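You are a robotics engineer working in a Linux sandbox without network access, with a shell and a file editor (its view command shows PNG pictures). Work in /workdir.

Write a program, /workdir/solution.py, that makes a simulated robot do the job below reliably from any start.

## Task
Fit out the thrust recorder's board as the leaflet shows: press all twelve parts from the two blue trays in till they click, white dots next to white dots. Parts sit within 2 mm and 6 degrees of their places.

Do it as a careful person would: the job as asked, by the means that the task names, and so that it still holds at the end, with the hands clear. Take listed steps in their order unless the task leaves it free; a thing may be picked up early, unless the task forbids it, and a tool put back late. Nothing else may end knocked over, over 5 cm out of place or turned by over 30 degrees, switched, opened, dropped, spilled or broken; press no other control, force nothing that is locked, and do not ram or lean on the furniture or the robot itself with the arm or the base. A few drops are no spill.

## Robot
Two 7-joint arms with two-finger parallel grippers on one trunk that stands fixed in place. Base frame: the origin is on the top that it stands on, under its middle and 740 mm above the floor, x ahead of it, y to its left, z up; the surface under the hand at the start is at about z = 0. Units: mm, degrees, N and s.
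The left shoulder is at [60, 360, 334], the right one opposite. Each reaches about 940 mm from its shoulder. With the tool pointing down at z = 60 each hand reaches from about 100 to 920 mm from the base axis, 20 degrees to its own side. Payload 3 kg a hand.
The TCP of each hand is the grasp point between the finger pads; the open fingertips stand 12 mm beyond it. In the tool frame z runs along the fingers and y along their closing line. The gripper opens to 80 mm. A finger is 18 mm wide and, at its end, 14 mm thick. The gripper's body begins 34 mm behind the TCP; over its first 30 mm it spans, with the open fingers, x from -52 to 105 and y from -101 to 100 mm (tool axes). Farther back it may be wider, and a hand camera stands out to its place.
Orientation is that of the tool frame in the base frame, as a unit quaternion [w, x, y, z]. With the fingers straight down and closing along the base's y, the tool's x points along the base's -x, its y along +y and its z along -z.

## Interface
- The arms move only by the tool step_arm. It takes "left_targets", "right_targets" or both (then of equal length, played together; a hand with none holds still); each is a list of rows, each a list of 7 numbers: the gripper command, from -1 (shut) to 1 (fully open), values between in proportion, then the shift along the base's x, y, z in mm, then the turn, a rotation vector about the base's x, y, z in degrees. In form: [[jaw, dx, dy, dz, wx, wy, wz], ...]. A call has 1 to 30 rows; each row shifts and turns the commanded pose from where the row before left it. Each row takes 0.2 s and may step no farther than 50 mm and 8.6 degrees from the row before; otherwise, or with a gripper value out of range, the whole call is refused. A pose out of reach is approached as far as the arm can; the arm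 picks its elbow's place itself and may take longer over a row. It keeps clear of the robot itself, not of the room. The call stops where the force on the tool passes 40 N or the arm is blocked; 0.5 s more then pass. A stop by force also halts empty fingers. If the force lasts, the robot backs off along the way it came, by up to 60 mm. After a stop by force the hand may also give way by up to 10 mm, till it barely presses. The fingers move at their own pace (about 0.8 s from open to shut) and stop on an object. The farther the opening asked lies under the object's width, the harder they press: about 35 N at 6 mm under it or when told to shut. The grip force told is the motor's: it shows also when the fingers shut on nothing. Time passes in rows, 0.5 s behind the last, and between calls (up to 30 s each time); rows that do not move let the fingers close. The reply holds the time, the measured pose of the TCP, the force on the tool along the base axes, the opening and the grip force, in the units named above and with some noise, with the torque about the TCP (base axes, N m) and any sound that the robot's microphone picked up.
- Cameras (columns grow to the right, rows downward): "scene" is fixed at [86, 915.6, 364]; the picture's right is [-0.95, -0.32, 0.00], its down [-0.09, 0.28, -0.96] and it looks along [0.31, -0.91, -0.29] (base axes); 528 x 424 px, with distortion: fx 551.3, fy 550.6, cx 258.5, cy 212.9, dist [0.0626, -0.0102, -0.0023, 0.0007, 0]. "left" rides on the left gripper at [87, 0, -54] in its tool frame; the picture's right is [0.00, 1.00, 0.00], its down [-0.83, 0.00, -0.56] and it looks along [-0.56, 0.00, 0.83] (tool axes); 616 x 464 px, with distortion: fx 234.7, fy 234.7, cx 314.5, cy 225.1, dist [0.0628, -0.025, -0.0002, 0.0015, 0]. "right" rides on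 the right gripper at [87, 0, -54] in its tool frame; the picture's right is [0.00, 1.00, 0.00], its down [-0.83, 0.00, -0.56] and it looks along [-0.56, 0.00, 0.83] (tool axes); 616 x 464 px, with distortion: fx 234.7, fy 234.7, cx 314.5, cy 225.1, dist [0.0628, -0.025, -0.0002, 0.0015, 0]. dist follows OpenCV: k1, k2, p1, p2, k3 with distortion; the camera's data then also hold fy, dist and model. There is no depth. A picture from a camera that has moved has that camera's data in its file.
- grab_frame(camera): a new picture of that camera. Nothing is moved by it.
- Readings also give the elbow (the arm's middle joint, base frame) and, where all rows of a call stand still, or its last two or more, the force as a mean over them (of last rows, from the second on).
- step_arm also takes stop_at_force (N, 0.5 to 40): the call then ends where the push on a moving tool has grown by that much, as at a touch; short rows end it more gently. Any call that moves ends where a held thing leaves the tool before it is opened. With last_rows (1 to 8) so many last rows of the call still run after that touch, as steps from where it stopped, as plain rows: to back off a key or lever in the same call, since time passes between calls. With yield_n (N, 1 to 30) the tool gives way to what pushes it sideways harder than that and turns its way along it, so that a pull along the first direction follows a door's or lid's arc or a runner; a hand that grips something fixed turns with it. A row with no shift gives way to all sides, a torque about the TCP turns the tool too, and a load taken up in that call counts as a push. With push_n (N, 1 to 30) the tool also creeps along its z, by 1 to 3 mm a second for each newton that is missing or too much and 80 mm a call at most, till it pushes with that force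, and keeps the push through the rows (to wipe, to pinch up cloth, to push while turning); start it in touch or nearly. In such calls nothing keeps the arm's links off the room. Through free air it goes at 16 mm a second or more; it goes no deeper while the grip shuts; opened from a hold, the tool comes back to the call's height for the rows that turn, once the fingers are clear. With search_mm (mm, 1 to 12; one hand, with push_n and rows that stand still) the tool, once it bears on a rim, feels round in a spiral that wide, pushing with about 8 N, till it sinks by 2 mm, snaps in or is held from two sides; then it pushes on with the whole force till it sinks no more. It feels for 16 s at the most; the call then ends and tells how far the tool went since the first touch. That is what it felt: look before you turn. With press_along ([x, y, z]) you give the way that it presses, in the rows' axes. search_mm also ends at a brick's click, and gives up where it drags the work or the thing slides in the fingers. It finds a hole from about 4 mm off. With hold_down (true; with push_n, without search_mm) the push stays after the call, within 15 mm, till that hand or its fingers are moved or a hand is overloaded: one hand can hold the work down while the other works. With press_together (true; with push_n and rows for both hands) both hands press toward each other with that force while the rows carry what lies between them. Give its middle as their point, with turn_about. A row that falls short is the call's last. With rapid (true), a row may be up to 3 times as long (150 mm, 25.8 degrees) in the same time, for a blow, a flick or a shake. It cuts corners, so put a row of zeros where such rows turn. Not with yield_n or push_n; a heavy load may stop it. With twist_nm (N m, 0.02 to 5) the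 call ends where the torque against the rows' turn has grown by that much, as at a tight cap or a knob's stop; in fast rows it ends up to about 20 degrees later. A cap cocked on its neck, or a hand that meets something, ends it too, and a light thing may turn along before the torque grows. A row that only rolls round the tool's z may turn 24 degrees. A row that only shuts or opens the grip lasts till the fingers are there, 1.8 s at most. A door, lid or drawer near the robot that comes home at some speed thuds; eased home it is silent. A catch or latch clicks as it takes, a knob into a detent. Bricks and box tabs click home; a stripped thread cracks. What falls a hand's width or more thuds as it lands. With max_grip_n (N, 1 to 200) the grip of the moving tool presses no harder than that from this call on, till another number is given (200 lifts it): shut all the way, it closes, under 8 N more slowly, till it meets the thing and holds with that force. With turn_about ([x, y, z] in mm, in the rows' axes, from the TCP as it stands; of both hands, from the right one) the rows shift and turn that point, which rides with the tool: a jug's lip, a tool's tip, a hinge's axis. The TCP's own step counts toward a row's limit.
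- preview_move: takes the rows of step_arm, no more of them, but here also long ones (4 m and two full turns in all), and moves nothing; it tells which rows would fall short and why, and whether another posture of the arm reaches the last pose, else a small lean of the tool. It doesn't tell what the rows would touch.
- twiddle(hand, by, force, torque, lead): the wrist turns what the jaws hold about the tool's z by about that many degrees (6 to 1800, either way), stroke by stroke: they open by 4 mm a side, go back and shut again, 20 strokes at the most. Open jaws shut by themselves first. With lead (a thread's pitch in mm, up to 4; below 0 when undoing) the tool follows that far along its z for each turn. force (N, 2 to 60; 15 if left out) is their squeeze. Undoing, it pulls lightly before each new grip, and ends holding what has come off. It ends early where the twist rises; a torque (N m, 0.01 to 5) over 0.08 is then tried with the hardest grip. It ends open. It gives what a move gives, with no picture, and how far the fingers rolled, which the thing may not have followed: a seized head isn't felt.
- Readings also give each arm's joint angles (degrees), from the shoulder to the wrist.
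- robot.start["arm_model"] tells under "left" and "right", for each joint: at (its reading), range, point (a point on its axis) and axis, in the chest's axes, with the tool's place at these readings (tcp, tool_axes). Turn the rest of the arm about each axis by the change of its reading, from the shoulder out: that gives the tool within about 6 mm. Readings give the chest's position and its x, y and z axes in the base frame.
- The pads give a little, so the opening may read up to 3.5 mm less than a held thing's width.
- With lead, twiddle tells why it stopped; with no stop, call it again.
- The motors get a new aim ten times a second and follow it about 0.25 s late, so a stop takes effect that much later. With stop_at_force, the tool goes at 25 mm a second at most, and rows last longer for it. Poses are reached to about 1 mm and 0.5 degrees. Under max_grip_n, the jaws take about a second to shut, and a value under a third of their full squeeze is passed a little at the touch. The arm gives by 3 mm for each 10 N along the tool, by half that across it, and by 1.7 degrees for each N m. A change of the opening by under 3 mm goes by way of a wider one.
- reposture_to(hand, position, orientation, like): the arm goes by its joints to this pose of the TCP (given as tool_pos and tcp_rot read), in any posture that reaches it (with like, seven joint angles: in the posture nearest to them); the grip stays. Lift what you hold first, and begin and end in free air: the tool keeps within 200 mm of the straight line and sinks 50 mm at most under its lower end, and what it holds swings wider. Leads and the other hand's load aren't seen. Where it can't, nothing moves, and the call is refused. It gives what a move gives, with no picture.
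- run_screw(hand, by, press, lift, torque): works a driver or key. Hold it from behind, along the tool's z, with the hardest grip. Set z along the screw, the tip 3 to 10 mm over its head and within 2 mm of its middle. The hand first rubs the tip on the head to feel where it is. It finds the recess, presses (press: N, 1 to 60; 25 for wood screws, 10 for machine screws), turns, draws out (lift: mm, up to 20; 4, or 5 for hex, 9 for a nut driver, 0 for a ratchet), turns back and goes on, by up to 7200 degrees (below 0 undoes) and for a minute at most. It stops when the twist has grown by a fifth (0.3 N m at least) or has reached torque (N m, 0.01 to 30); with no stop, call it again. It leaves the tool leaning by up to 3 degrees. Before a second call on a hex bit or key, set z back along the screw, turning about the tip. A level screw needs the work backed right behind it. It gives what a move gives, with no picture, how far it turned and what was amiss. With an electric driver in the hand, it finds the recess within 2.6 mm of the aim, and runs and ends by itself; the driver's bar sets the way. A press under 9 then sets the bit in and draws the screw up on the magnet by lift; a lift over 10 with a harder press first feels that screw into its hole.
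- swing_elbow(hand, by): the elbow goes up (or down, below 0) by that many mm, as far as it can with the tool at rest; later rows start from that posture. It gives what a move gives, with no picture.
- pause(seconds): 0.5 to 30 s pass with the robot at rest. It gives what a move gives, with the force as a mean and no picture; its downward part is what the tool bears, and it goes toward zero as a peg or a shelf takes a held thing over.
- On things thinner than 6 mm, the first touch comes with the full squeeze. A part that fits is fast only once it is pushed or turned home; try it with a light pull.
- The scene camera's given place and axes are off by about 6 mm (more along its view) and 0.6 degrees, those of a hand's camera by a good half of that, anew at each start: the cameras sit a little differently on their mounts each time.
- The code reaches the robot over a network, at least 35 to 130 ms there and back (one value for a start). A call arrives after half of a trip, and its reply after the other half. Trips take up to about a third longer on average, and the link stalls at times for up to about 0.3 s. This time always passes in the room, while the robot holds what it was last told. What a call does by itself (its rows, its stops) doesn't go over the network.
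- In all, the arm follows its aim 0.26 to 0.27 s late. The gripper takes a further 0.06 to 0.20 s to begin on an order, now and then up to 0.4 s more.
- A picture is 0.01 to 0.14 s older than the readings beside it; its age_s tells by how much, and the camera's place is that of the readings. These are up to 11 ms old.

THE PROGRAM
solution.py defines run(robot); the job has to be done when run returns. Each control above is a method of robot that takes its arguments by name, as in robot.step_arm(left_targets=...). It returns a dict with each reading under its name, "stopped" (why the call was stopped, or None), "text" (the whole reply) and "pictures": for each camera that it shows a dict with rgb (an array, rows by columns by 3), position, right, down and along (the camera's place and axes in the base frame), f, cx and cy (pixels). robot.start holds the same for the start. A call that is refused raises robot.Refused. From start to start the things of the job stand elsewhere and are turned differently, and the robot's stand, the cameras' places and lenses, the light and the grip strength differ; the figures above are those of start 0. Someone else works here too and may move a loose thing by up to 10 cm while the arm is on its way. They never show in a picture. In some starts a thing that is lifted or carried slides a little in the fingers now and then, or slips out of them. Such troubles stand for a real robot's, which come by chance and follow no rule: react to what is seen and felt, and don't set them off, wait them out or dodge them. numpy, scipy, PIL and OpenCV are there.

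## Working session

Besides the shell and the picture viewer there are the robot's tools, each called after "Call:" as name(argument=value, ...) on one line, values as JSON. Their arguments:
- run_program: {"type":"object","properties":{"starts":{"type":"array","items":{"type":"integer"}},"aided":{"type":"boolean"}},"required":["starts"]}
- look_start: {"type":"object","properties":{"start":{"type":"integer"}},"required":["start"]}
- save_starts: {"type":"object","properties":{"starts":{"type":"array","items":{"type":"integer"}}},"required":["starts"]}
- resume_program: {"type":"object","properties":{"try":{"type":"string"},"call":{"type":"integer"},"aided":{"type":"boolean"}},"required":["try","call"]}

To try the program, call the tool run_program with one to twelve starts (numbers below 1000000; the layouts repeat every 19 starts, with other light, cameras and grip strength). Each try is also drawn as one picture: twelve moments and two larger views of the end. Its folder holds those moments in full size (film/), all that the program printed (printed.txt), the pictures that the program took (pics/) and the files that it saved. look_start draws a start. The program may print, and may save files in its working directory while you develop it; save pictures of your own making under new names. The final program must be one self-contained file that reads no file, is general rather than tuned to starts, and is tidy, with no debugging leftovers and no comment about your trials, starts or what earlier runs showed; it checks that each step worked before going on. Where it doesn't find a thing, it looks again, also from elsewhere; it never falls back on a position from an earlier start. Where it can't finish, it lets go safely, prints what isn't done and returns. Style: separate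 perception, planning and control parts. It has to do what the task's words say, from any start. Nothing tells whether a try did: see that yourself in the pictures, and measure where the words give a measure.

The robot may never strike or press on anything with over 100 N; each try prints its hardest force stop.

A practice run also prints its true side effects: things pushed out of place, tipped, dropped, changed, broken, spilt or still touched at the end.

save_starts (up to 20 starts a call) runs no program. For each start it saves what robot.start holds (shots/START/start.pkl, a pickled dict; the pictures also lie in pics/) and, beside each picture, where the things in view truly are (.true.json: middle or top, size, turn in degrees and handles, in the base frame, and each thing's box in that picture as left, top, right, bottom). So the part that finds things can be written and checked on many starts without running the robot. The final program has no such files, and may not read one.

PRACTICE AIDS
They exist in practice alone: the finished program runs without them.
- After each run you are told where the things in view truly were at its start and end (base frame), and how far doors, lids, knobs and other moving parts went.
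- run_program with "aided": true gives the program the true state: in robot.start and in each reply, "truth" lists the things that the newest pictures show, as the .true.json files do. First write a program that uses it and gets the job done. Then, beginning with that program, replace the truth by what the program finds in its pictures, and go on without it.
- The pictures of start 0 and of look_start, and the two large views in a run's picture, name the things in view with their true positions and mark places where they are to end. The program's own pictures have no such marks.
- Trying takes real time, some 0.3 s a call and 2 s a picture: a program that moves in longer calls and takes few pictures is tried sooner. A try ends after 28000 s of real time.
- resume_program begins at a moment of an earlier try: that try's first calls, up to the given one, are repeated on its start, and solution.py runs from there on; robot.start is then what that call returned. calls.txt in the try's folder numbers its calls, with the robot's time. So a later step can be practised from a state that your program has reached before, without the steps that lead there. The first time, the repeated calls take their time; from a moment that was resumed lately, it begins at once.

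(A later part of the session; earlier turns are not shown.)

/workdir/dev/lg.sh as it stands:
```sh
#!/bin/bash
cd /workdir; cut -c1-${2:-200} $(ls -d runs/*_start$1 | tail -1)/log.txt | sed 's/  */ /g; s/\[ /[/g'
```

```bash
cd /workdir; dev/lg.sh 162 230 | grep -v "try_travel NO" | head -120
```

```text
 9 make_safe done 
 20 search_board 0.36 [389. -13. 0.] -87 
 20 search_board 0.38 [394. -9. 0.] -87 
 51 stop row 7 (right hand): TOUCH
 53 feel_table_height 0.30 
 53 calibrate 6 views [88.42 0.56 -54.26] [-26.56 -26.83 87.12] board [391.71 -9.26 0.18] -86.7 misfit 1.22 (16s)
 92 stop row 8 (left hand): TOUCH
 94 feel_table_height 0.40 
 94 calibrate 6 views [84.54 1.16 -53.13] [-26.99 -26.75 87.45] board [391.77 -9.39 0.26] -86.9 misfit 1.24 (17s)
 131 follow_board True 0.35 [-0.4 -0.4 0. 0.1] 
 131 note_all leaflet [519. 27. 0.] trays [[366.0, 244.0], [365.0, -265.0]]
 ampl[386, -356] ampl[256, 25] rela[288, -266] ampl[272, 238] curr[358, -216] cloc[396, 249] ampl[235, -231] proc[210, 85] knob[324, -171] disp[516, 289] knob[292, 342] fuse[212, -195] ampl[403, -365]? fuse[349, -527]? curr[3
 131 ===== THRUST t=177 cpu=62
 135 recognise 1v amplifier [387. -353.9 15.7] y147 up[-0. 0. 1.] low10.3 s3.9 m0.07 TRUE d[-0. -0.9 6.7] dyaw 0 tilt 0 
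 138 recognise 2v amplifier [387.2 -353.4 9.4] y147 up[-0. -0. 1.] low4.0 s4.6 m0.16 TRUE d[0.2 -0.4 0.4] dyaw 0 tilt 0 
 144 pick right [392.1 -345.9 21.8] y57 t0 in part [-0. -9. 17.7] open 34 cost 4.1
 145 refit 3v [-0. -0. -0.1 0.3] s4.6 TRUE d[0.2 -0.5 0.4] dyaw 1 tilt 0 
 151 ease_in short 0.5 off [-0.9 -1.3 -0.5] F [0.1 0.6 0.9] 
 153 grip w 28.8/30.0 F [0.4 -0.4 0.4] 
 162 stop row 4 (right hand): the held thing left the tool
 162 !!! SETBACK in try_travel the amplifier slipped out of the right hand
 168 make_safe done 
 203 follow_board True 0.37 [-0.4 0.2 -0.1 -0. ] 
 203 note_all leaflet [521. 30. 0.] trays [[365.0, 244.0], [365.0, -265.0]]
 rela[289, -266] ampl[256, 25] ampl[272, 238] curr[358, -216] cloc[396, 249] ampl[235, -231] knob[325, -171] proc[210, 85] disp[516, 288] knob[292, 342]? fuse[212, -195] knob[283, -74]? disp[493, 300]? curr[354, -233]? ampl[2
 203 ===== THRUST t=271 cpu=84
 207 recognise 1v amplifier [256.4 25.6 5.6] y-88 up[0. -0. 1.] low0.3 s5.7 m0.15 TRUE d[0.4 -0.4 0.6] dyaw -0 tilt 0 
 210 recognise 2v amplifier [256.2 25.5 5.9] y-88 up[0. -0. 1.] low0.5 s4.8 m0.16 TRUE d[0.2 -0.5 0.9] dyaw -0 tilt 0 
 210 recognise 2v None amplifier [262. 43. 10.] 
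 213 recognise 1v None amplifier [262. 43. 10.] 
 216 recognise 1v None amplifier [262. 43. 10.] 
 219 pick left [256.2 25.5 18. ] y-88 t0 in part [0. 0. 17.7] open 28 cost 0.0
 220 refit 3v [0.1 -0. -0. 0.1] s4.8 TRUE d[0.3 -0.5 0.7] dyaw -0 tilt 0 
 222 ease_in short 0.4 off [0.6 -0.8 -0.4] F [0.1 0.5 -0.4] 
 224 grip w 19.0/20.0 F [-0.1 0.3 -1.1] 
 233 fit_grip [0. -0.1 0.3 0. -0. 0.2] marks [540, 33] TRUE d[-0.6 -0. 0.2] dyaw 0 tilt 1 
 233 follow_board True 0.51 [0.3 0.3 0.2 -0.1] 
 243 heard: snap
 245 press True h0.0 [431.5 61.7 38.1] y-87 t0 7.0/-1 5.8/1 4.7/3 4.2/6 3.5/6 2.6/7 1.1/6 0.0/8 0.0/6 side [-1. 0.3] F [1. -2.] 
 248 refit 1v [0.2 -0.7 0. -0.2] s4.1 TRUE d[-0.3 -0.6 0.1] dyaw -0 tilt 0 
 248 ===== TORQUE t=347 cpu=101
 258 recognise 1v terminal plug [274.9 239.7 10.3] y96 up[-0. -1. -0.] low4.5 s5.5 m0.24 TRUE d[-0.1 0.7 0.3] dyaw -0 tilt 90 
 264 recognise 2v terminal plug [274.8 239.7 10.1] y95 up[-0. -1. 0.] low4.3 s3.1 m0.26 TRUE d[-0.2 0.7 0.1] dyaw -1 tilt 90 (4s)
 276 recognise 1v terminal plug [233.8 -229.4 7. ] y-146 up[-0. -1. -0.] low1.2 s4.8 m0.25 TRUE d[-0.2 -0.4 1. ] dyaw 0 tilt 90 
 283 recognise 2v terminal plug [233.8 -229.4 6.8] y-146 up[-0. -1. -0.] low1.0 s3.3 m0.27 TRUE d[-0.2 -0.4 0.8] dyaw 0 tilt 90 
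 283 recognise 2v relay [289.2 -264. 14.5] y-20 up[0. -0. 1.] low4.3 s4.3 m0.08 TRUE d[0.2 -0. 0.5] dyaw -0 tilt 0 
 283 recognise 2v None fuse [212. -195. 10.] 
 319 follow_board True 0.38 [0.9 -0.5 -0. -0. ] 
 319 note_all leaflet [521. 34. 0.] trays [[365.0, -265.0], [365.0, 244.0]]
 rela[289, -266] ampl[272, 238] curr[358, -216] ampl[235, -231] cloc[396, 249] proc[210, 85] knob[325, -171] knob[292, 342] knob[283, -74]? fuse[212, -195] disp[514, 285] curr[354, -233]? rela[277, -255]? cloc[404, 264]? disp
 324 recognise 1v terminal plug [274.8 239.4 10.1] y96 up[-0. -1. 0.] low4.3 s5.4 m0.26 TRUE d[-0.2 0.4 0.1] dyaw -0 tilt 90 
 331 recognise 2v terminal plug [274.8 239.4 10.2] y95 up[-0. -1. 0.] low4.4 s3.1 m0.25 TRUE d[-0.2 0.4 0.2] dyaw -1 tilt 90 
 331 recognise 2v None amplifier [264. 255. 10.] 
 342 recognise 1v terminal plug [233.8 -229.4 10.1] y-146 up[-0. -1. -0.] low4.3 s4.5 m0.25 TRUE d[-0.2 -0.4 4.1] dyaw -0 tilt 90 
 348 recognise 2v terminal plug [233.7 -229.5 6.7] y-146 up[-0. -1. -0.] low0.9 s3.2 m0.27 TRUE d[-0.3 -0.5 0.7] dyaw -0 tilt 90 
 348 recognise 2v relay [289.1 -264.3 14.6] y-20 up[0. -0. 1.] low4.4 s4.3 m0.08 TRUE d[0.1 -0.3 0.6] dyaw -0 tilt 0 
 348 recognise 2v None fuse [212. -195. 10.] 
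 359 recognise 1v None amplifier [264. 255. 10.] 
 366 recognise 1v None amplifier [264. 255. 10.] 
 366 !!! SETBACK in find no amplifier is to be seen
 372 make_safe done 
 407 follow_board True 0.35 [-0.8 0.3 -0. -0.1] 
 407 note_all leaflet [519. 29. 0.] trays [[365.0, 245.0], [365.0, -265.0]]
 rela[288, -265] curr[358, -216] cloc[396, 249] ampl[235, -231] proc[210, 86] knob[324, -172] knob[292, 342] fuse[212, -195] knob[283, -73]? curr[354, -232]? cloc[404, 264]? proc[223, 65]? fuse[350, -526]? fuse[424, -541]? re
 407 ===== TORQUE t=578 cpu=170
 411 recognise 1v terminal plug [233.7 -229.4 9. ] y-146 up[-0. -1. -0.] low3.2 s4.5 m0.26 TRUE d[-0.3 -0.4 3. ] dyaw -0 tilt 90 
 417 recognise 2v terminal plug [233.6 -229.6 6.3] y-146 up[-0. -1. -0.] low0.5 s3.5 m0.28 TRUE d[-0.4 -0.6 0.3] dyaw -0 tilt 90 
 417 recognise 2v relay [289.2 -264.2 14.3] y-20 up[0. 0. 1.] low4.1 s4.2 m0.08 TRUE d[0.2 -0.2 0.3] dyaw -0 tilt 0 
 417 recognise 2v None fuse [212. -195. 10.] 
 417 recognise 2v None amplifier [218. -240. 10.] 
 417 recognise 2v None amplifier [253. -225. 10.] 
 420 recognise 1v None amplifier [218. -240. 10.] 
 427 recognise 1v None amplifier [218. -240. 10.] 
 434 recognise 1v None amplifier [253. -225. 10.] 
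 437 recognise 1v None amplifier [253. -225. 10.] 
 474 follow_board True 0.39 [-0.4 -0.1 -0. 0.1] 
 474 note_all leaflet [521. 27. 0.] trays [[365.0, 244.0], [365.0, -265.0]]
 rela[288, -266] ampl[272, 238] curr[358, -216] cloc[396, 249] ampl[235, -231] knob[325, -171] proc[210, 85] disp[516, 289] knob[292, 342]? fuse[212, -195] knob[283, -74]? fuse[418, -533]? disp[492, 298]? curr[354, -233]? clo
 478 recognise 1v terminal plug [274.8 239.4 10.2] y96 up[-0. -1. 0.] low4.4 s5.5 m0.24 TRUE d[-0.2 0.4 0.2] dyaw -0 tilt 90 
 485 recognise 2v terminal plug [274.8 239.3 10.1] y95 up[-0. -1. 0.] low4.3 s2.9 m0.26 TRUE d[-0.2 0.3 0.1] dyaw -1 tilt 90 
 485 recognise 2v None amplifier [264. 255. 10.] 
 496 recognise 1v terminal plug [233.9 -229.8 5.5] y-146 up[0. -1. 0.] low-0.3 s4.8 m0.26 TRUE d[-0.1 -0.8 -0.5] dyaw -0 tilt 90 
 502 recognise 2v terminal plug [233.9 -229.7 6.8] y-146 up[-0. -1. -0.] low1.0 s3.2 m0.28 TRUE d[-0.1 -0.7 0.8] dyaw -0 tilt 90 
 502 recognise 2v relay [289.2 -264.3 14.5] y-20 up[0. -0. 1.] low4.3 s4.2 m0.08 TRUE d[0.2 -0.3 0.5] dyaw -0 tilt 0 
 502 recognise 2v None fuse [212. -195. 10.] 
 513 recognise 1v None amplifier [264. 255. 10.] 
 519 recognise 1v None amplifier [264. 255. 10.] 
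 519 !!! SETBACK in find no amplifier is to be seen
 525 make_safe done 
 560 follow_board True 0.38 [0.6 -0.5 -0.1 0. ] 
 560 note_all leaflet [521. 34. 0.] trays [[365.0, 244.0], [365.0, -265.0]]
 rela[289, -265] ampl[272, 239] curr[358, -217] ampl[235, -232] cloc[396, 248] proc[210, 85] knob[325, -172] knob[292, 344] knob[283, -74]? fuse[212, -194] disp[514, 284] disp[494, 302]? cloc[402, 265]? curr[354, -233]? proc[
 560 ===== TORQUE t=808 cpu=247
 568 recognise 1v terminal plug [274.7 239.5 10.2] y96 up[-0. -1. 0.] low4.4 s5.5 m0.25 TRUE d[-0.3 0.5 0.2] dyaw -0 tilt 90 
 575 recognise 2v terminal plug [274.7 239.4 10.3] y95 up[-0. -1. 0.] low4.5 s3.1 m0.27 TRUE d[-0.3 0.4 0.3] dyaw -1 tilt 90 
 586 recognise 1v terminal plug [233.7 -229.7 5.6] y-146 up[-0. -1. -0.] low-0.2 s4.9 m0.27 TRUE d[-0.3 -0.7 -0.4] dyaw -0 tilt 90 
 593 recognise 2v terminal plug [233.7 -229.6 6.6] y-146 up[-0. -1. -0.] low0.8 s3.3 m0.28 TRUE d[-0.3 -0.6 0.6] dyaw 0 tilt 90 
 593 recognise 2v relay [289.2 -264.3 14.4] y-20 up[0. -0. 1.] low4.2 s4.2 m0.07 TRUE d[0.2 -0.3 0.4] dyaw -0 tilt 0 
 593 recognise 2v None fuse [212. -194. 10.] 
 593 recognise 2v None amplifier [252. -223. 10.] 
 596 recognise 1v None amplifier [252. -223. 10.] 
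 599 recognise 1v None amplifier [252. -223. 10.] 
 614 swing [-6. -2. 1. 133. -3. 84. -4.] off [19. -0. -19. 0. -1. -0. 1.] 
 636 follow_board True 0.37 [-0.3 -0. 0.1 -0.1] 
 636 note_all leaflet [519. 28. 0.] trays [[365.0, 245.0], [365.0, -265.0]]
 rela[288, -266] curr[358, -217] cloc[396, 248] ampl[235, -232] proc[208, 85] knob[324, -172] knob[292, 343] knob[283, -74]? fuse[211, -196] cloc[404, 263]? fuse[420, -532]? curr[354, -233]? proc[222, 64]? fuse[349, -526]? re
 644 recognise 1v terminal plug [233.8 -229.4 9.9] y-146 up[-0. -1. -0.] low4.1 s4.5 m0.26 TRUE d[-0.2 -0.4 3.9] dyaw -0 tilt 90 
 651 recognise 2v terminal plug [233.7 -229.5 6.8] y-146 up[-0. -1. -0.] low1.0 s3.3 m0.28 TRUE d[-0.3 -0.5 0.8] dyaw -0 tilt 90 
 651 recognise 2v relay [289.2 -264.2 14.6] y-20 up[0. -0. 1.] low4.4 s4.3 m0.07 TRUE d[0.2 -0.2 0.6] dyaw -0 tilt 0 
 651 recognise 2v None fuse [211. -196. 10.] 
 651 recognise 2v None amplifier [252. -223. 10.] 
 651 recognise 2v None amplifier [218. -241. 10.] 
 655 recognise 1v None amplifier [252. -223. 10.] 
 658 recognise 1v None amplifier [252. -223. 10.] 
 665 recognise 1v None amplifier [218. -241. 10.] 
 672 recognise 1v None amplifier [218. -241. 10.] 
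 672 !!! SETBACK in find no amplifier is to be seen
 678 make_safe done 
 713 follow_board True 0.39 [-0.3 0.6 -0.1 0. ] 
 713 note_all leaflet [519. 25. 0.] trays [[365.0, 244.0], [365.0, -265.0]]
```

```bash
cd /workdir; dev/lg.sh 162 330 | grep -v "try_travel NO" | tail -n +121 | grep -v "terminal plug\|relay \[\|None fuse\|follow_board\|leaflet" | head -70; cat src/t_job.py
```

```text
 rela[288, -266] ampl[272, 238] curr[358, -216] cloc[396, 249] ampl[235, -231] proc[210, 85] knob[325, -171] disp[514, 288] knob[292, 343]? fuse[212, -195] knob[283, -74]? fuse[420, -533]? curr[354, -233]? disp[492, 300]? fuse[348, -527]? cloc[404, 264]? proc[220, 63]? fuse[388, -539]? rela[300, -276]? proc[196, 106]? curr[
 713 ===== TORQUE t=1040 cpu=325
 724 recognise 2v None amplifier [264. 255. 10.] 
 754 recognise 1v None amplifier [264. 255. 10.] 
 760 recognise 1v None amplifier [264. 255. 10.] 
 rela[289, -266] ampl[272, 240] curr[358, -216] ampl[235, -231] cloc[396, 249] proc[210, 85] knob[325, -171] knob[292, 345] knob[283, -74]? fuse[212, -195] disp[514, 285] disp[494, 301]? rela[277, -255]? curr[354, -233]? cloc[404, 264]? proc[223, 64]? proc[196, 106]? fuse[424, -540]? ampl[282, 223] (9s)
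 813 recognise 2v None amplifier [282. 223. 10.] 
 841 recognise 1v None amplifier [282. 223. 10.] 
 844 recognise 1v None amplifier [282. 223. 10.] 
 844 !!! SETBACK in find no amplifier is to be seen
 850 make_safe done 
 rela[288, -265] curr[358, -217] cloc[396, 248] ampl[236, -232] knob[325, -172] proc[210, 86] knob[292, 344] fuse[212, -194] cloc[402, 265]? fuse[349, -526]? proc[220, 64]? rela[300, -275]? curr[354, -233]? fuse[388, -536]? fuse[424, -541]? curr[289, -265]? disp[271, 239] ampl[220, -241] ampl[282, -73] (10s)
 885 ===== TORQUE t=1306 cpu=402
 896 recognise 2v None amplifier [220. -241. 10.] 
 899 recognise 1v None amplifier [220. -241. 10.] 
 907 recognise 1v None amplifier [220. -241. 10.] 
 915 recognise 1v amplifier [281.8 -72.9 10.9] y-6 up[-0.1 1. 0.2] low-0.4 s0.9 m1.00 TRUE d[-1.2 -1.9 0.9] dyaw 179 tilt 90 
 918 recognise 2v amplifier [282.6 -75.4 9.2] y175 up[-0. 1. 0.1] low-0.7 s1.1 m0.04 TRUE d[-0.4 -4.4 -0.8] dyaw -0 tilt 90 
 924 drag left [282.9 -72.5 32.4] y-105 t0 [-0. -28. 0.]
 925 refit 3v [0.3 -0.1 -0.4 0.1] s-0.4 TRUE d[-0.1 -4.5 -0.6] dyaw -0 tilt 90 
 925 !!! SETBACK in confirm the amplifier is not seen where it was
 930 make_safe done 
 rela[289, -266] ampl[272, 238] curr[358, -216] cloc[396, 249] ampl[235, -231] proc[210, 85] knob[325, -171] disp[516, 289] fuse[212, -195] knob[292, 343]? knob[283, -74]? disp[492, 298]? curr[354, -233]? proc[223, 64]? cloc[404, 264]? fuse[424, -542]? rela[277, -255]? fuse[352, -527]? fuse[390, -537]? proc[196, 106]? ampl[
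 965 ===== TORQUE t=1418 cpu=440
 993 recognise 2v None amplifier [253. -225. 10.] 
 996 recognise 1v None amplifier [253. -225. 10.] 
1002 recognise 1v None amplifier [253. -225. 10.] 
 rela[289, -266] ampl[272, 239] curr[358, -217] cloc[396, 248] ampl[235, -232] proc[210, 86] knob[325, -172] disp[514, 287] knob[292, 344] knob[283, -74]? fuse[212, -196] cloc[402, 265]? disp[492, 299]? rela[277, -256]? proc[220, 64]? curr[354, -233]? fuse[426, -541]? disp[523, 263]? ampl[252, -223] (10s)
1069 recognise 2v fuse [213.1 -194.1 10.6] y39 up[-1. 0. 0.] low1.1 s0.8 m0.24 TRUE d[-2.9 -1.1 1.6] dyaw 29 tilt 88 
1069 recognise 2v None amplifier [252. -223. 10.] 
1072 recognise 1v None amplifier [252. -223. 10.] 
1075 recognise 1v None amplifier [252. -223. 10.] 
1075 !!! SETBACK in find no amplifier is to be seen
1081 make_safe done 
1113 swing [-5. -2. -2. 132. -4. 84. -5.] off [14. -0. -14. -0. -0. -0. 0.] 
 rela[288, -266] ampl[272, 238] curr[358, -216] cloc[396, 249] ampl[235, -231] proc[210, 85] knob[325, -171] disp[516, 289] knob[292, 345] knob[284, -74]? fuse[212, -195] fuse[352, -527]? cloc[404, 264]? curr[354, -233]? disp[493, 301]? proc[223, 64]? fuse[420, -531]? proc[196, 106]? disp[271, 238]? fuse[426, -543]? curr[28
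1116 ===== TORQUE t=1646 cpu=514
1128 recognise 2v None amplifier [264. 255. 10.] 
1156 recognise 1v None amplifier [264. 255. 10.] 
1162 recognise 1v None amplifier [264. 255. 10.] 
 rela[288, -266] ampl[272, 240] curr[358, -216] cloc[396, 249] ampl[235, -231] proc[210, 85] knob[325, -170] disp[516, 289] knob[292, 343]? fuse[212, -195] knob[283, -74]? disp[492, 298]? curr[354, -233]? cloc[404, 264]? fuse[422, -533]? proc[223, 64]? fuse[448, -570]? fuse[388, -537]? proc[196, 106]? disp[271, 238]? ampl[2
1214 recognise 2v None amplifier [264. 223. 10.] 
1243 recognise 1v None amplifier [264. 223. 10.] 
1246 recognise 1v None amplifier [264. 223. 10.] 
1246 !!! SETBACK in find no amplifier is to be seen
1254 make_safe done 
 rela[289, -266] ampl[272, 240] curr[358, -216] ampl[235, -231] cloc[396, 249] proc[210, 87] knob[325, -171] disp[514, 288] knob[292, 345] fuse[212, -195] knob[283, -74]? cloc[404, 264]? disp[492, 300]? curr[354, -233]? rela[277, -255]? proc[220, 64]? disp[523, 264]? fuse[424, -540]? disp[272, 240]? ampl[252, -222] (13s)
1288 ===== TORQUE t=1901 cpu=589
1320 recognise 2v fuse [211.5 -194.4 9.4] y76 up[-1. 0. 0.] low-0.1 s0.9 m0.03 TRUE d[-4.5 -1.4 0.4] dyaw 66 tilt 88 
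1320 recognise 2v None amplifier [252. -222. 10.] 
1323 recognise 1v None amplifier [252. -222. 10.] 
1326 recognise 1v None amplifier [252. -222. 10.] 
1360 swing [-5. -2. -2. 132. -4. 84. -5.] off [13. -0. -13. -0. -0. -0. 0.] 
 rela[288, -266] ampl[271, 240] curr[358, -216] cloc[396, 249] ampl[235, -231] proc[210, 87] knob[324, -171] disp[516, 289] knob[292, 342] knob[283, -74]? fuse[212, -195] fuse[349, -527]? curr[354, -233]? proc[220, 64]? disp[492, 298]? cloc[404, 264]? fuse[424, -542]? fuse[448, -570]? disp[271, 240]? curr[288, -264]? ampl[2
1375 recognise 2v None amplifier [280. 223. 10.] 
1392 recognise 2v fuse [211.6 -194.7 9.7] y-78 up[-1. -0. 0.] low0.2 s1.1 m0.05 TRUE d[-4.4 -1.7 0.7] dyaw -88 tilt 88 
1396 CAPPED
1396 END t=2100 cpu=657


# ======================================================================================================================
# Control: the job
# ======================================================================================================================

# For each kind: how high over its seat it meets the socket, the step to press by and the most force. Under the knob
# there is a push button, so it gets the lightest touch.
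PRESSES = {kind: (SHAFT_Z - kind.seat_z, .8, 6.) if kind is KNOB else (PIN_LENGTH, 1.2, 19.) for kind in KINDS}


class Fitter:
    """Fits the parts in the leaflet's order."""

    MOST_STEPS = 20  # for one socket
    HOVER_Z = 46.
    # For each new grip on a part, the presses to try: whether it is taken to have slid sideways, and the aim's offset.
    AIMS = (((False, 0, 0), (True, 0, 0), (False, 0, 0)),
            ((False, 0, 0), (False, 1.5, 0), (False, -1.5, 0)),
            ((False, 0, 0), (False, 0, 1.2), (False, 0, -1.2)))

    def __init__(self, robot):
        self.robot, self.scene = robot, Scene()
        self.hands = Hands(robot, self.scene)
        self.scout = Scout(self.hands, self.scene)
        self.failed_tools, self.must_take_stock = [], True
        self.steps, self.misses, self.moves = (collections.Counter() for _ in range(3))

    def waiting(self):
        return [socket for socket in SOCKETS if socket not in self.scene.seated]

    def work(self):
        """Goes on step by step. After a setback, or if a part is heard to pop out, it first takes stock."""
        self.hands.rise()
        while True:
            label = self.waiting()[0].label if self.waiting() else 'the last look'
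            self.steps[label] += 1
            if self.steps[label] > self.MOST_STEPS:
                raise Setback(f'giving up on {label}')
            try:
                if self.must_take_stock or self.hands.sounds['pop']:
                    self.take_stock()
                if self.waiting():
                    self.advance(self.waiting()[0])
                else:
                    self.inspect()
                    self.hands.park_both()
                    return
            except (Setback, self.robot.Refused) as setback:
                print(f'{label}: {setback}')
                self.must_take_stock = True

    def take_stock(self):
        self.make_safe()
        if not self.scout.has_bearings:
            self.scout.get_bearings()
        if self.hands.sounds['pop']:
            self.inspect()
        self.scout.survey()
        self.must_take_stock = False

    def inspect(self):
        """Makes sure that all the parts that went in still are."""
        arm, pops = self.hands.engage(self.hands.active), self.hands.sounds['pop']
        views = self.scout.views_of_board(arm.name)
        for socket in list(self.scene.seated):
            self.check_seated(arm, socket, views, not pops)
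        self.hands.sounds['pop'] -= pops

    def advance(self, socket):
        """Seats a part, or else brings it a step nearer to that."""
        part = self.scout.find(socket.kind)
        if self.scene.is_at_seat(part.kind, part.pose, socket) and not self.misses[socket] % 2:
            self.misses[socket] += 1
            self.scene.parts.remove(part)
            self.scene.seated.append(socket)
            self.check_seated(self.hands.engage(self.hands.active), socket, part.views, False)
            return
        if stands_on_edge(part):
            ways = [self.try_dragging]
        elif upper_side(part.kind, part.pose)[2] > .7:
            ways = [self.try_directly, self.try_moving, self.try_dragging]
        elif stands_on_end(part) and self.moves[socket]:
            ways = [self.try_by_handover, self.try_dragging, self.try_moving]
        else:
            ways = [self.try_by_handover, self.try_moving, self.try_dragging]
        for _ in range(2):
            if any(way(part, socket) for way in ways):
                return
            self.failed_tools.clear()
            self.hands.park_both()
        raise Setback(f'there is no way to take the {part.kind.name}')

    def can_reach(self, hand, tool, *later):
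        """Whether a hand has not yet failed at a pose, and can come down to it and to the later poses."""
        gaps = [tool.twist_to(other) for name, other in self.failed_tools if name == hand]
        return (all(norm(gap[:3]) > 2.5 or norm(gap[3:]) > 10 for gap in gaps)
                and all(self.hands.reaches(hand, *way_down(pose)) for pose in (tool, *later)))

    def get_above(self, hand, tool, opening):
        """Takes a hand, open so far, to just short of a pose; tells whether there was a way."""
        arm = self.hands.engage(hand)
        arm.set_opening(opening)
        self.failed_tools.append((hand, tool))
        return self.hands.try_travel(arm, *way_down(tool))

    def try_directly(self, part, socket):
        for hand, hold, end in direct_plans(self.scene, part, socket, self.hands.active):
            tool = part.pose @ hold.tool
            if self.can_reach(hand, tool, end) and self.get_above(hand, tool, hold.opening):
                self.seat(self.pick(hand, part, hold), socket)
                return True
        return False

    def try_by_handover(self, part, socket):
        for hand, giver, taker, meeting, ends in handover_plans(self.scene, part, socket):
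            other, tool = self.hands.arms[other_hand(hand)], part.pose @ giver.tool
            if (self.can_reach(hand, tool) and all(self.can_reach(other.name, end) for end in ends)
                    and self.hands.reaches(hand, meeting @ giver.tool, meeting @ giver.tool @ BACK_OFF)
                    and self.hands.reaches(other.name, meeting @ taker.tool @ STAND_OFF, meeting @ taker.tool)
                    and self.get_above(hand, tool, giver.opening)):
                self.hand_over(self.pick(hand, part, giver), other, taker, meeting)
                if seat_choices(self.scene, socket, other.name, other.load.grip, taker.letting_go):
                    self.seat(other, socket)
                else:
                    self.put_down(other)
                return True
        return False

    def try_moving(self, part, socket):
        for hand, hold in move_plans(self.scene, part):
            tool = part.pose @ hold.tool
            rests = itertools.islice(resting_tools(self.scene, hand, tool, part.kind, hold.tool.inv(), hold), 0, 8, 2)
            if (self.can_reach(hand, tool) and any(self.can_reach(hand, rest) for rest in rests)
                    and self.get_above(hand, tool, hold.opening)):
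                self.put_down(self.pick(hand, part, hold))
                self.moves[socket] += 1
                return True
        return False

    def try_dragging(self, part, _):
        for hand, opening, tool, shift in drag_plans(self.scene, part):
            if self.can_reach(hand, tool) and self.get_above(hand, tool, opening):
                self.drag(self.hands.arms[hand], part, part.pose.inv() @ tool, shift)
                self.scout.survey()
                return True
        return False

    def pick(self, hand, part, hold):
        """Takes the part that the hand is above. If a finger lands on something, it comes in a little to one side."""
        arm = self.hands.arms[hand]
        for aside in (0, 1.3, -1.3):
            self.scout.confirm(part, arm)
            if arm.ease_in(part.pose @ hold.tool @ Pose(aside * Y), -Z, 12., 5.) < 2:
                arm.grip(part.kind, part.pose, hold)
                arm.load.origins.append(arm.pose)
                self.scene.parts.remove(part)
                self.must_take_stock |= arm.lift_free(self.scene.obstacles())
                self.failed_tools.pop()
                arm.leave()
                return arm
            arm.follow(approach(part.pose @ hold.tool), 14., 2)
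        raise Setback(f'the fingers met something above the {part.kind.name}')

    def drag(self, arm, part, touch, shift):
        """Sets the fingertips on the part that the hand is above, at a pose in its frame, and draws it along."""
        self.scout.confirm(part, arm)
        arm.ease_in((part.pose @ touch).shifted(-3 * Z), -Z, 12., 3.)
        arm.rub(shift, 2. if stands_on_end(part) else 5.)
        arm.leave()

    def hand_over(self, one, other, taker, meeting):
        """One hand holds its part up at the meeting pose, and the other takes it by the top."""
        tool = meeting @ one.load.grip.inv()
        if not self.hands.try_travel(one, tool, tool @ BACK_OFF):
            raise Setback(f'the {one.name} hand cannot hold the {one.load.kind.name} out')
        givers_view = self.scout.check_grip(one).unmasked()
        kind, pose = one.load.kind, one.pose @ one.load.grip
        other.set_opening(taker.opening + 2)
        views = self.scout.views_of_offered(other, pose @ taker.tool)
        pose, facing, dot = fit_offered(kind, givers_view, views, pose)
        if kind.key == 360 and dot < 250:
            raise Setback(f'the {kind.name} does not show its dot to the {other.name} hand')
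        tool = pose @ taker.tool
        if other.ease_in(tool, tool.R[:, 2], 8., 3.) > 2.5:
            raise Setback(f'the {other.name} hand met something before the {kind.name}')
        other.grip(kind, pose, taker)
        other.load.grip = other.load.grip @ facing
        one.release(8)
        one.follow([one.pose @ BACK_OFF], 15.)
        other.play(other.still(1))
        self.hands.engage(other.name)

    def hover(self, arm, socket):
        """Brings the held part over its socket. Gives the seat, in the board's frame, that it is lined up with."""
        scene, load = self.scene, arm.load
        for _, seat in seat_choices(scene, socket, arm.name, load.grip, load.hold.letting_go, arm.pose)[:6]:
            goal = scene.board @ seat
            if self.hands.try_travel(arm, goal.at_height(self.HOVER_Z) @ load.grip.inv(), goal @ load.grip.inv()):
                return seat
        raise Setback(f'the {load.kind.name} cannot be brought to its socket as it is held')

    def line_up(self, arm, socket, is_sideways):
        """Hovers till one view shows both the part and the board where they are taken to be. Gives the seat."""
        for _ in range(5):
            seat = self.hover(arm, socket)
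            planned = self.scene.board @ seat @ arm.load.grip.inv()
            if not self.scout.follow_board(self.scout.check_grip(arm, is_sideways)):
                self.scout.spot_board(self.scout.view_from(arm.name, overhead_poses(self.scene.board.p[1])))
                continue
            change = planned.twist_to(self.scene.board @ seat @ arm.load.grip.inv())
            if norm(change[:3]) < 3 and norm(change[3:]) < 3:
                return seat
        raise Setback(f'the {socket.kind.name} could not be lined up with its socket')

    def seat(self, arm, socket):
        """Presses the held part home. If it misses, it is lined up anew; after a new grip also a little to one side."""
        kind, load, taken = socket.kind, arm.load, arm.load.grip.p
        for is_sideways, along, across in self.AIMS[self.misses[socket] % len(self.AIMS)]:
            load.grip = Pose(taken, load.grip.R)
            seat = self.line_up(arm, socket, is_sideways)
            goal = self.scene.board @ seat @ load.grip.inv()
            has_clicked, height = arm.press(goal.shifted(rot(Z * yaw_of(goal)) @ [along, across, 0]), *PRESSES[kind])
            if has_clicked or arm.is_held_down():
                self.let_go_of_seated(arm, socket, has_clicked and height < 2.5)
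                return
            arm.follow([arm.pose.at_height(goal.p[2] + self.HOVER_Z - kind.seat_z)], 8.)
        self.misses[socket] += 1
        raise Setback(f'the {kind.name} does not go in as it is held')

    def let_go_of_seated(self, arm, socket, has_clicked):
        """Lets go of a part in its socket and checks on it. The buzzer also goes in askew; then it must be taken anew."""
        arm.release()
        arm.leave()
        self.scene.tried.add(socket)
        view, seat = self.scout.plain(arm.look()), self.scene.board @ socket.seat
        spin = buzzer_spin(view, seat) if socket.kind is BUZZER else 0
        if abs(spin) > MOST_TURN:
            print('the buzzer has gone in askew and is taken out again')
            self.scene.parts.insert(0, Part((BUZZER,), seat.p))
            self.scene.parts[0].identify(BUZZER, seat @ Pose(R=rot(Z * spin)), [view])
        else:
            self.scene.seated.append(socket)
            self.check_seated(arm, socket, [view], has_clicked)

    def check_seated(self, arm, socket, views, has_clicked):
        """A part counts as home by two of three signs: it clicked, it is seen there, it is felt at the right height.

        The knob is bright metal on bright metal and is not to be pressed without need, so its click is enough.
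        """
        is_seen = has_clicked and socket.kind is KNOB or self.scout.sees_seated(arm.name, socket, views)
        if not (has_clicked and is_seen):
            clicks_now, height = self.push_home(arm, socket)
            is_felt = -1.8 < height < 1
            if (has_clicked or clicks_now) + (is_seen or is_felt and socket.kind is KNOB) + is_felt < 2:
                self.scene.seated.remove(socket)
                raise Setback(f'the {socket.kind.name} has not stayed in its socket')

    def push_home(self, arm, socket):
        """Presses on the part in a socket with the shut fingertips. Tells whether it clicked and how high it stands."""
        kind = socket.kind
        arm.set_opening(0)
        for tool in pushing_tools(self.scene, socket, arm.name, kind.seat_z + kind.height_in_the_middle):
            if self.hands.try_travel(arm, *way_down(tool)):
                outcome = arm.press(tool, *PRESSES[kind])
                arm.leave()
                return outcome
        return False, np.inf

    def put_down(self, arm):
        """Lowers the held part till it touches the table or a tray, at a place with room round it, and lets it go."""
        self.hands.engage(arm.name)
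        load = arm.load
        goals = resting_tools(self.scene, arm.name, arm.pose, load.kind, load.grip, load.hold)
        if not any(self.hands.try_travel(arm, *way_down(goal)) for goal in itertools.chain(goals, load.origins)):
            raise Setback(f'there is no room to put the {load.kind.name} down')
        self.scout.check_grip(arm)
        arm.follow([arm.pose.shifted(-26 * unit(Z - arm.pose.R[:, 2]))], 15.)
        arm.feel(-24 * Z, 3.)
        self.scene.parts.insert(0, Part((load.kind,), (arm.pose @ load.grip)(load.kind.shape.middle)))
        arm.release(2)
        arm.leave()

    def make_safe(self):
        """Draws the hands back from whatever they are at, puts down what they hold and parks them."""
        arms = sorted(self.hands.arms.values(), key=lambda arm: arm.load is not None)
        for arm, other in zip(arms, arms[::-1]):
            if arm.body.at(arm.pose).gap(other.body.at(other.pose), 40.) < 40:
                arm.follow([arm.pose @ Pose(-90 * Z)], 15.)
            elif arm.body.at(arm.pose).bottom() < self.HOVER_Z - 8:
                arm.leave()
        for arm in arms:
            if arm.load:
                self.put_down(arm)
        self.hands.park_both()

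    def give_up(self):
        for _ in range(3):
            try:
                self.make_safe()
                return
            except (Setback, self.robot.Refused) as setback:
                print(f'while letting go: {setback}')


def run(robot):
    fitter = Fitter(robot)
    try:
        fitter.work()
    except (Setback, robot.Refused) as setback:
        print(setback)
        fitter.give_up()
    left = [socket.label for socket in fitter.waiting()]
    print(f'not done: {", ".join(left)}' if left else 'all twelve parts are in')
```

```bash
cd /workdir; cat src/f_parts.py
```

```text
# ======================================================================================================================
# Perception: a close look at a part
# ======================================================================================================================

def in_plain_light(view, hidden):
    """A view as it would be in even light, judged by the table and the trays where they are not hidden."""
    red, green, blue = np.moveaxis(view.rgb + 1e-3, -1, 0)
    wood = (1.1 * green < red) & (red < 1.6 * green) & (.45 * green < blue) & (blue < .85 * green)
    tray = (1.2 * red < blue) & (blue < 1.9 * red) & (1.1 * red < green) & (1.04 * green < blue)
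    weight = (((wood | tray) & view.clear & ~hidden) + 1e-4).astype(np.float32)
    level = green / np.where(tray, PAINTS['tray'].colour[1], PAINTS['wood'].colour[1]).astype(np.float32)
    sums = cv2.resize(np.dstack([level * weight, weight]), None, fx=.125, fy=.125, interpolation=cv2.INTER_AREA)
    sums = blur(sums, 3.) + .03 * blur(sums, 12.)
    plain = copy.copy(view)
    plain.rgb = view.rgb / cv2.resize(sums[..., 0] / sums[..., 1], view.size[::-1])[..., None]
    return plain


def rests(kind):
    """The ways in which a part may lie, each with how unlikely it is: on its pins, a side, an end or its head."""
    upright, head = (np.eye(3), 0.), (rot(X * 180), 1.)
    if kind.is_flat:
        return [upright, head] + [(rot(X * 74 * sign), 2.) for sign in (1, -1)]
    if kind.is_round:
        return [upright, head, (rot(X * 90), .5)] + [(rot(X * 37 * sign), 1.) for sign in (1, -1) if kind is BUZZER]
    signs = (1, -1) if kind.key == 360 else (1,)
    return [upright, head] + [(rot(axis * 90 * sign), odds) for axis, odds in ((X, 0.), (Y, 1.)) for sign in signs]


def lowest(kind, pose):
    """The height of a part's lowest point."""
    return float(pose(kind.shape.corners)[:, 2].min())


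class Evidence:
    """For the pixels of a patch, how much better each material explains them than what is known to be there."""

    FLOOR = .3

    def __init__(self, patch, known):
        self.patch, self.view, self.maps = patch, patch.view, {}
        self.ground = sum(PAINTS[name].likelihood(patch.image) for name in ('wood', 'tray')) / 2
        for shape, pose in known:
            for material, mask in self.masks(shape, pose).items():
                near = grow(mask, 2)
                self.ground[near] = np.maximum(self.ground[near], PAINTS[material].likelihood(patch.image[near]))

    def masks(self, shape, pose):
        """For each material of a shape, the pixels that it covers."""
        if self.view.depth(pose(shape.box)).min() < 20:
            return {}
        self.patch.shape = shape
        names = sorted(set(shape.materials))
        canvas = np.array([0] + [names.index(name) + 1 for name in shape.materials], np.uint8)[self.patch.draw(pose)]
        seen = np.flatnonzero(np.bincount(canvas.ravel()))
        return {names[number - 1]: canvas == number for number in seen if number}

    def of(self, material):
        if material not in self.maps:
            odds = (PAINTS[material].likelihood(self.patch.image) + self.FLOOR) / (self.ground + self.FLOOR)
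            self.maps[material] = (np.log(odds) * self.patch.clear * (material != 'pin')).astype(np.float32)
        return self.maps[material]

    def scores(self, shape, pose, reach):
        """The evidence for a shape at a pose, for each shift of its drawing by up to so many pixels."""
        total = np.zeros((2 * reach + 1,) * 2, np.float32)
        for material, mask in self.masks(shape, pose).items():
            x, y, width, height = cv2.boundingRect(mask.astype(np.uint8))
            field = np.pad(self.of(material), reach)[y:y + height + 2 * reach, x:x + width + 2 * reach]
            total += cv2.matchTemplate(field, mask[y:y + height, x:x + width].astype(np.float32), cv2.TM_CCORR)
        return total

    def marks(self, kind, pose):
        """The evidence for white dots and dark holes, in light or shade: how they differ from the face round them."""
        masks, total = self.masks(kind.shape, pose), 0.
        for material, measure in (('dot', self.patch.image.min(2) + .03), ('hole', 1 / (self.patch.image.max(2) + .03))):
            if material in masks and kind.colour in masks:
                mark = masks[material] & self.patch.clear
                ring = masks[kind.colour] & grow(mark, 3) & ~grow(mark, 1)
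                if ring.any():
                    total += float(np.clip(np.log(measure[mark] / np.median(measure[ring])) / .04 - 3, -5, 10).sum())
        return total

    def comb(self, shape, pose):
        """The evidence for a few pins, which mirror all colours: how they stand out from the gaps between them."""
        pins, *gaps = (self.masks(shape, pose @ Pose(shift * X)).get('pin') for shift in (0, 2.55, -2.55))
        if pins is None or any(gap is None for gap in gaps):
            return 0.
        step = self.patch.image[pins].mean(0) - np.mean([self.patch.image[gap].mean(0) for gap in gaps], axis=0)
        return float(pins.sum() * min(norm(step) / .02, 8))

    def details(self, kind, pose):
        """The evidence for those small things that tell which way round a part is."""
        return self.marks(kind, pose) + (kind in (PLUG, BUZZER) and self.comb(kind.shape, pose))


def gather(views, place, radius, known):
    """The evidence round a place in each of the views that show it."""
    room = Shape([block('', 0, 0, 2 * radius, 2 * radius, -14, 18)])
    return [Evidence(patch, known) for patch in (Patch(view, room, Pose(place), 4) for view in views) if patch.usable]


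def weigh(clues, kind, pose):
    """The evidence for a part at a pose: in all, and for each pixel that it covers."""
    layers = [clue.of(material)[mask & clue.patch.clear] for clue in clues
              for material, mask in clue.masks(kind.shape, pose).items()]
    total = float(sum(layer.sum() for layer in layers))
    return total + sum(clue.details(kind, pose) for clue in clues), total / max(sum(layer.size for layer in layers), 100)


def fit_part(kind, views, pose, slack, steps=COARSE_TO_FINE, axes=np.eye(3)):
    return align([Patch(view, kind.shape, pose) for view in views], pose, np.array(slack, float), steps, axes)


def rough_poses(kind, clues, place, floor, reach):
    """For every way of lying and every turn, the best place near the given one; the likeliest first."""
    shape, span = kind.shape, np.arange(-reach, reach + .1, .7)
    offsets = np.stack(np.meshgrid(span, span, [0, 2, 4, 6.5, 9, 12]), -1).reshape(-1, 3)
    guesses = []
    for rest, odds in rests(kind):
        middle = np.array([*place[:2], floor - lowest(kind, Pose(-rest @ shape.middle, rest))])
        shifts = [np.round(clue.view.project(middle + offsets) - clue.view.project(middle)).astype(int) for clue in clues]
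        for yaw in range(0, kind.key if abs(rest[2, 2]) > .5 else 360, 12):
            turn = rot(Z * yaw) @ rest
            pose, total = Pose(middle - turn @ shape.middle, turn), 0
            for clue, shift in zip(clues, shifts):
                most = abs(shift).max()
                total = total + clue.scores(shape, pose, most)[shift[:, 1] + most, shift[:, 0] + most]
            guesses.append((total.max() * (1 - .03 * odds), odds, pose.shifted(offsets[total.argmax()])))
    return sorted(guesses, key=first, reverse=True)


def likely_starts(kind, clues, place, floor, reach):
    """The few likeliest rough poses that are quite unlike each other, with how unlikely each way of lying is."""
    starts = []
    for _, odds, pose in rough_poses(kind, clues, place, floor, reach):
        if len(starts) < 6 - 2 * kind.is_round and all(kind.turn_of_outline(pose, other) > 35 for _, other in starts):
            starts.append((odds, pose))
    if kind.is_round:
        odds, pose = starts[0]
        starts.append((odds, pose @ Pose(2 * kind.body.mean(0), rot(X * 180))))
    return starts


def best_roll(kind, clues, pose):
    """The turn about its own axis that brings a part's dot and pins to where the views show them."""
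    return max((Pose(R=rot(Z * roll)) for roll in range(0, kind.key, 10 if kind.is_round else 180)),
               key=lambda turn: sum(clue.details(kind, pose @ turn) for clue in clues))


Finding = collections.namedtuple('Finding', 'kind pose strength margin')


def recognise(kinds, views, place, floor, known, reach=7):
    """Which of the kinds lies near a place, and how, by views in plain light. None if none of them does.

    The finding's strength is its evidence for each pixel, its margin the share by which it beats any other reading.
    """
    clues = gather(views, [*place[:2], floor + 10], max(kind.radius for kind in kinds) + reach, known)
    if len(clues) < min(len(views), 2):
        return None
    found = []
    for kind in kinds:
        for odds, pose in likely_starts(kind, clues, place, floor, reach):
            pose = fit_part(kind, views, pose, [4, 4, 3, .1, .1, 8], (2., 1., 1., 0., 0., 0.))
            if kind is BUZZER:
                pose = pose @ best_roll(kind, clues, pose)
            found.append((weigh(clues, kind, pose)[0] * (1 - .03 * odds), odds, kind, pose))
    for _, odds, kind, pose in sorted(found, key=first, reverse=True)[:3]:
        tilted = fit_part(kind, views, pose, [4, 4, 4, 15, 15, 8])
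        if norm(pose.twist_to(tilted)[3:5]) > 7 + 8 * kind.is_round:
            found.append((weigh(clues, kind, tilted)[0] * (.98 - .03 * odds), odds, kind, tilted))
    evidence, _, kind, pose = max(found, key=first)
    rival = max([0] + [one[0] for one in found if one[2] is not kind or kind.turn_of_outline(one[3], pose) > 45])
    pose = fit_part(kind, views, pose, [4, 4, 3, .1, .1, 30], FINE)
    strength = min(weigh([clue], kind, pose)[1] for clue in clues)
    return Finding(kind, pose, strength, 1 - rival / evidence) if strength > .6 else None


def refit(kind, views, pose, known, slack):
    """A part's pose by new views, given a close one; and the strength of the evidence for it in the last view."""
    pose = fit_part(kind, views, pose, slack)
    return pose, weigh(gather(views[-1:], pose(kind.shape.middle), kind.radius + 3, known), kind, pose)[1]


def slid_to_fit(kind, views, pose, direction, reach):
    """A pose slid along a direction to where the views show the part. Fingers beside the part don't mislead this."""
    patches = [patch for patch in (Patch(view, kind.shape, pose, 28) for view in views) if patch.usable]
    clues = gather(views, pose(kind.shape.middle), kind.radius + reach, ())

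    def misfit(slide):
        slid = pose.shifted(slide * direction)
        return (sum(patch.unlikeness(slid) + .02 * abs(slide) for patch in patches)
                - .4 * sum(weigh([clue], kind, slid)[1] for clue in clues))

    return pose.shifted(direction * min(sorted(np.arange(-reach, reach + .1, .5), key=abs), key=misfit))


def buzzer_spin(view, pose):
    """How far the buzzer is turned from a pose, by the line from the hole in its top to its dot; 0 if they don't show."""
    pitch = .15
    grid = np.stack(np.meshgrid(*[np.arange(-60, 61) * pitch] * 2, [15.05]), -1)[:, :, 0]
    radius = np.linalg.norm(grid[..., :2], axis=2)
    light = np.log(cv2.remap(view.rgb.min(2), np.float32(view.project(pose(grid))), None, cv2.INTER_CUBIC).clip(0) + .03)
    light = np.clip(light - np.median(light[radius < 5.5]), -.05, .55)
    hole, dot = (blur(light, .6 * size / pitch) - blur(light, 1.3 * size / pitch) for size in (1.2, 1.75))

    def likeness(spin):
        shift = np.c_[np.eye(2), -(rot(Z * spin) @ BUZZER_DOT)[:2] / pitch]
        return np.sqrt((hole.clip(0) * cv2.warpAffine(dot, shift, dot.shape).clip(0))[radius < 2.5].max())

    spin = max(range(-48, 49), key=likeness)
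    return spin if likeness(spin) > .1 else 0


def spun_to_fit(view, pose):
    """The held buzzer's pose, turned toward what a view shows. Seen aslant, its dot tells most on the near side."""
    spin = buzzer_spin(view, pose)
    doubt = 1.6 if angle_between(BUZZER_DOT, pose.inv()(view.camera.p) * FLAT[:3]) < 60 else 3.5
    return pose @ Pose(R=rot(Z * spin * (1 if abs(spin) > 2.5 * doubt else 4 / (4 + doubt ** 2))))


def fit_grip(view, kind, grip, side, is_sideways):
    """A held part's pose in the tool's frame, given the one it had and the side that it is held from.

    One view tells little about distance, so the part is taken to have slid only up or down, or else only sideways.
    """
    pose = view.tool @ grip
    up, line = pose.R @ side, view.tool.R[:, 1]
    axes = np.array([np.cross(line, up), line, up]).T
    way, slack = (axes[:, 0], [1, 1, .1]) if is_sideways else (up, [.1, 1, 1])
    pose = fit_part(kind, [view], slid_to_fit(kind, [view], pose, way, 6), slack + [.3, .3, 1], (0.,) * 4, axes)
    return view.tool.inv() @ (spun_to_fit(view, pose) if kind is BUZZER and side[2] > .7 else pose)


def fit_offered(kind, givers_view, views, pose):
    """A part that one hand holds out, by that hand's view and the other's views of its top.

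    Gives its pose, the turn about its axis that puts its dot right, and the evidence for that dot. The cameras face
    each other, so the edges tell little about its place along the line between them.
    """
    ray = unit(pose(kind.shape.middle) - givers_view.camera.p)
    pose = fit_part(kind, [givers_view] + views, slid_to_fit(kind, views, pose, ray, 6), [2, 2, .2, 1.5, 1.5, 1.5],
                    (1., 1., 0., 0., 0., 0.), least_turn(Z, ray))
    clues = gather(views, pose(kind.shape.middle), kind.radius + 3, ())
    facing = best_roll(kind, clues, pose)
    if kind.is_round:
        facing = pose.inv() @ fit_part(kind, views, pose @ facing, [.01, .01, .01, .01, .01, 10], FINE, pose.R)
    return pose, facing, sum(clue.marks(kind, pose @ facing) for clue in clues)
```

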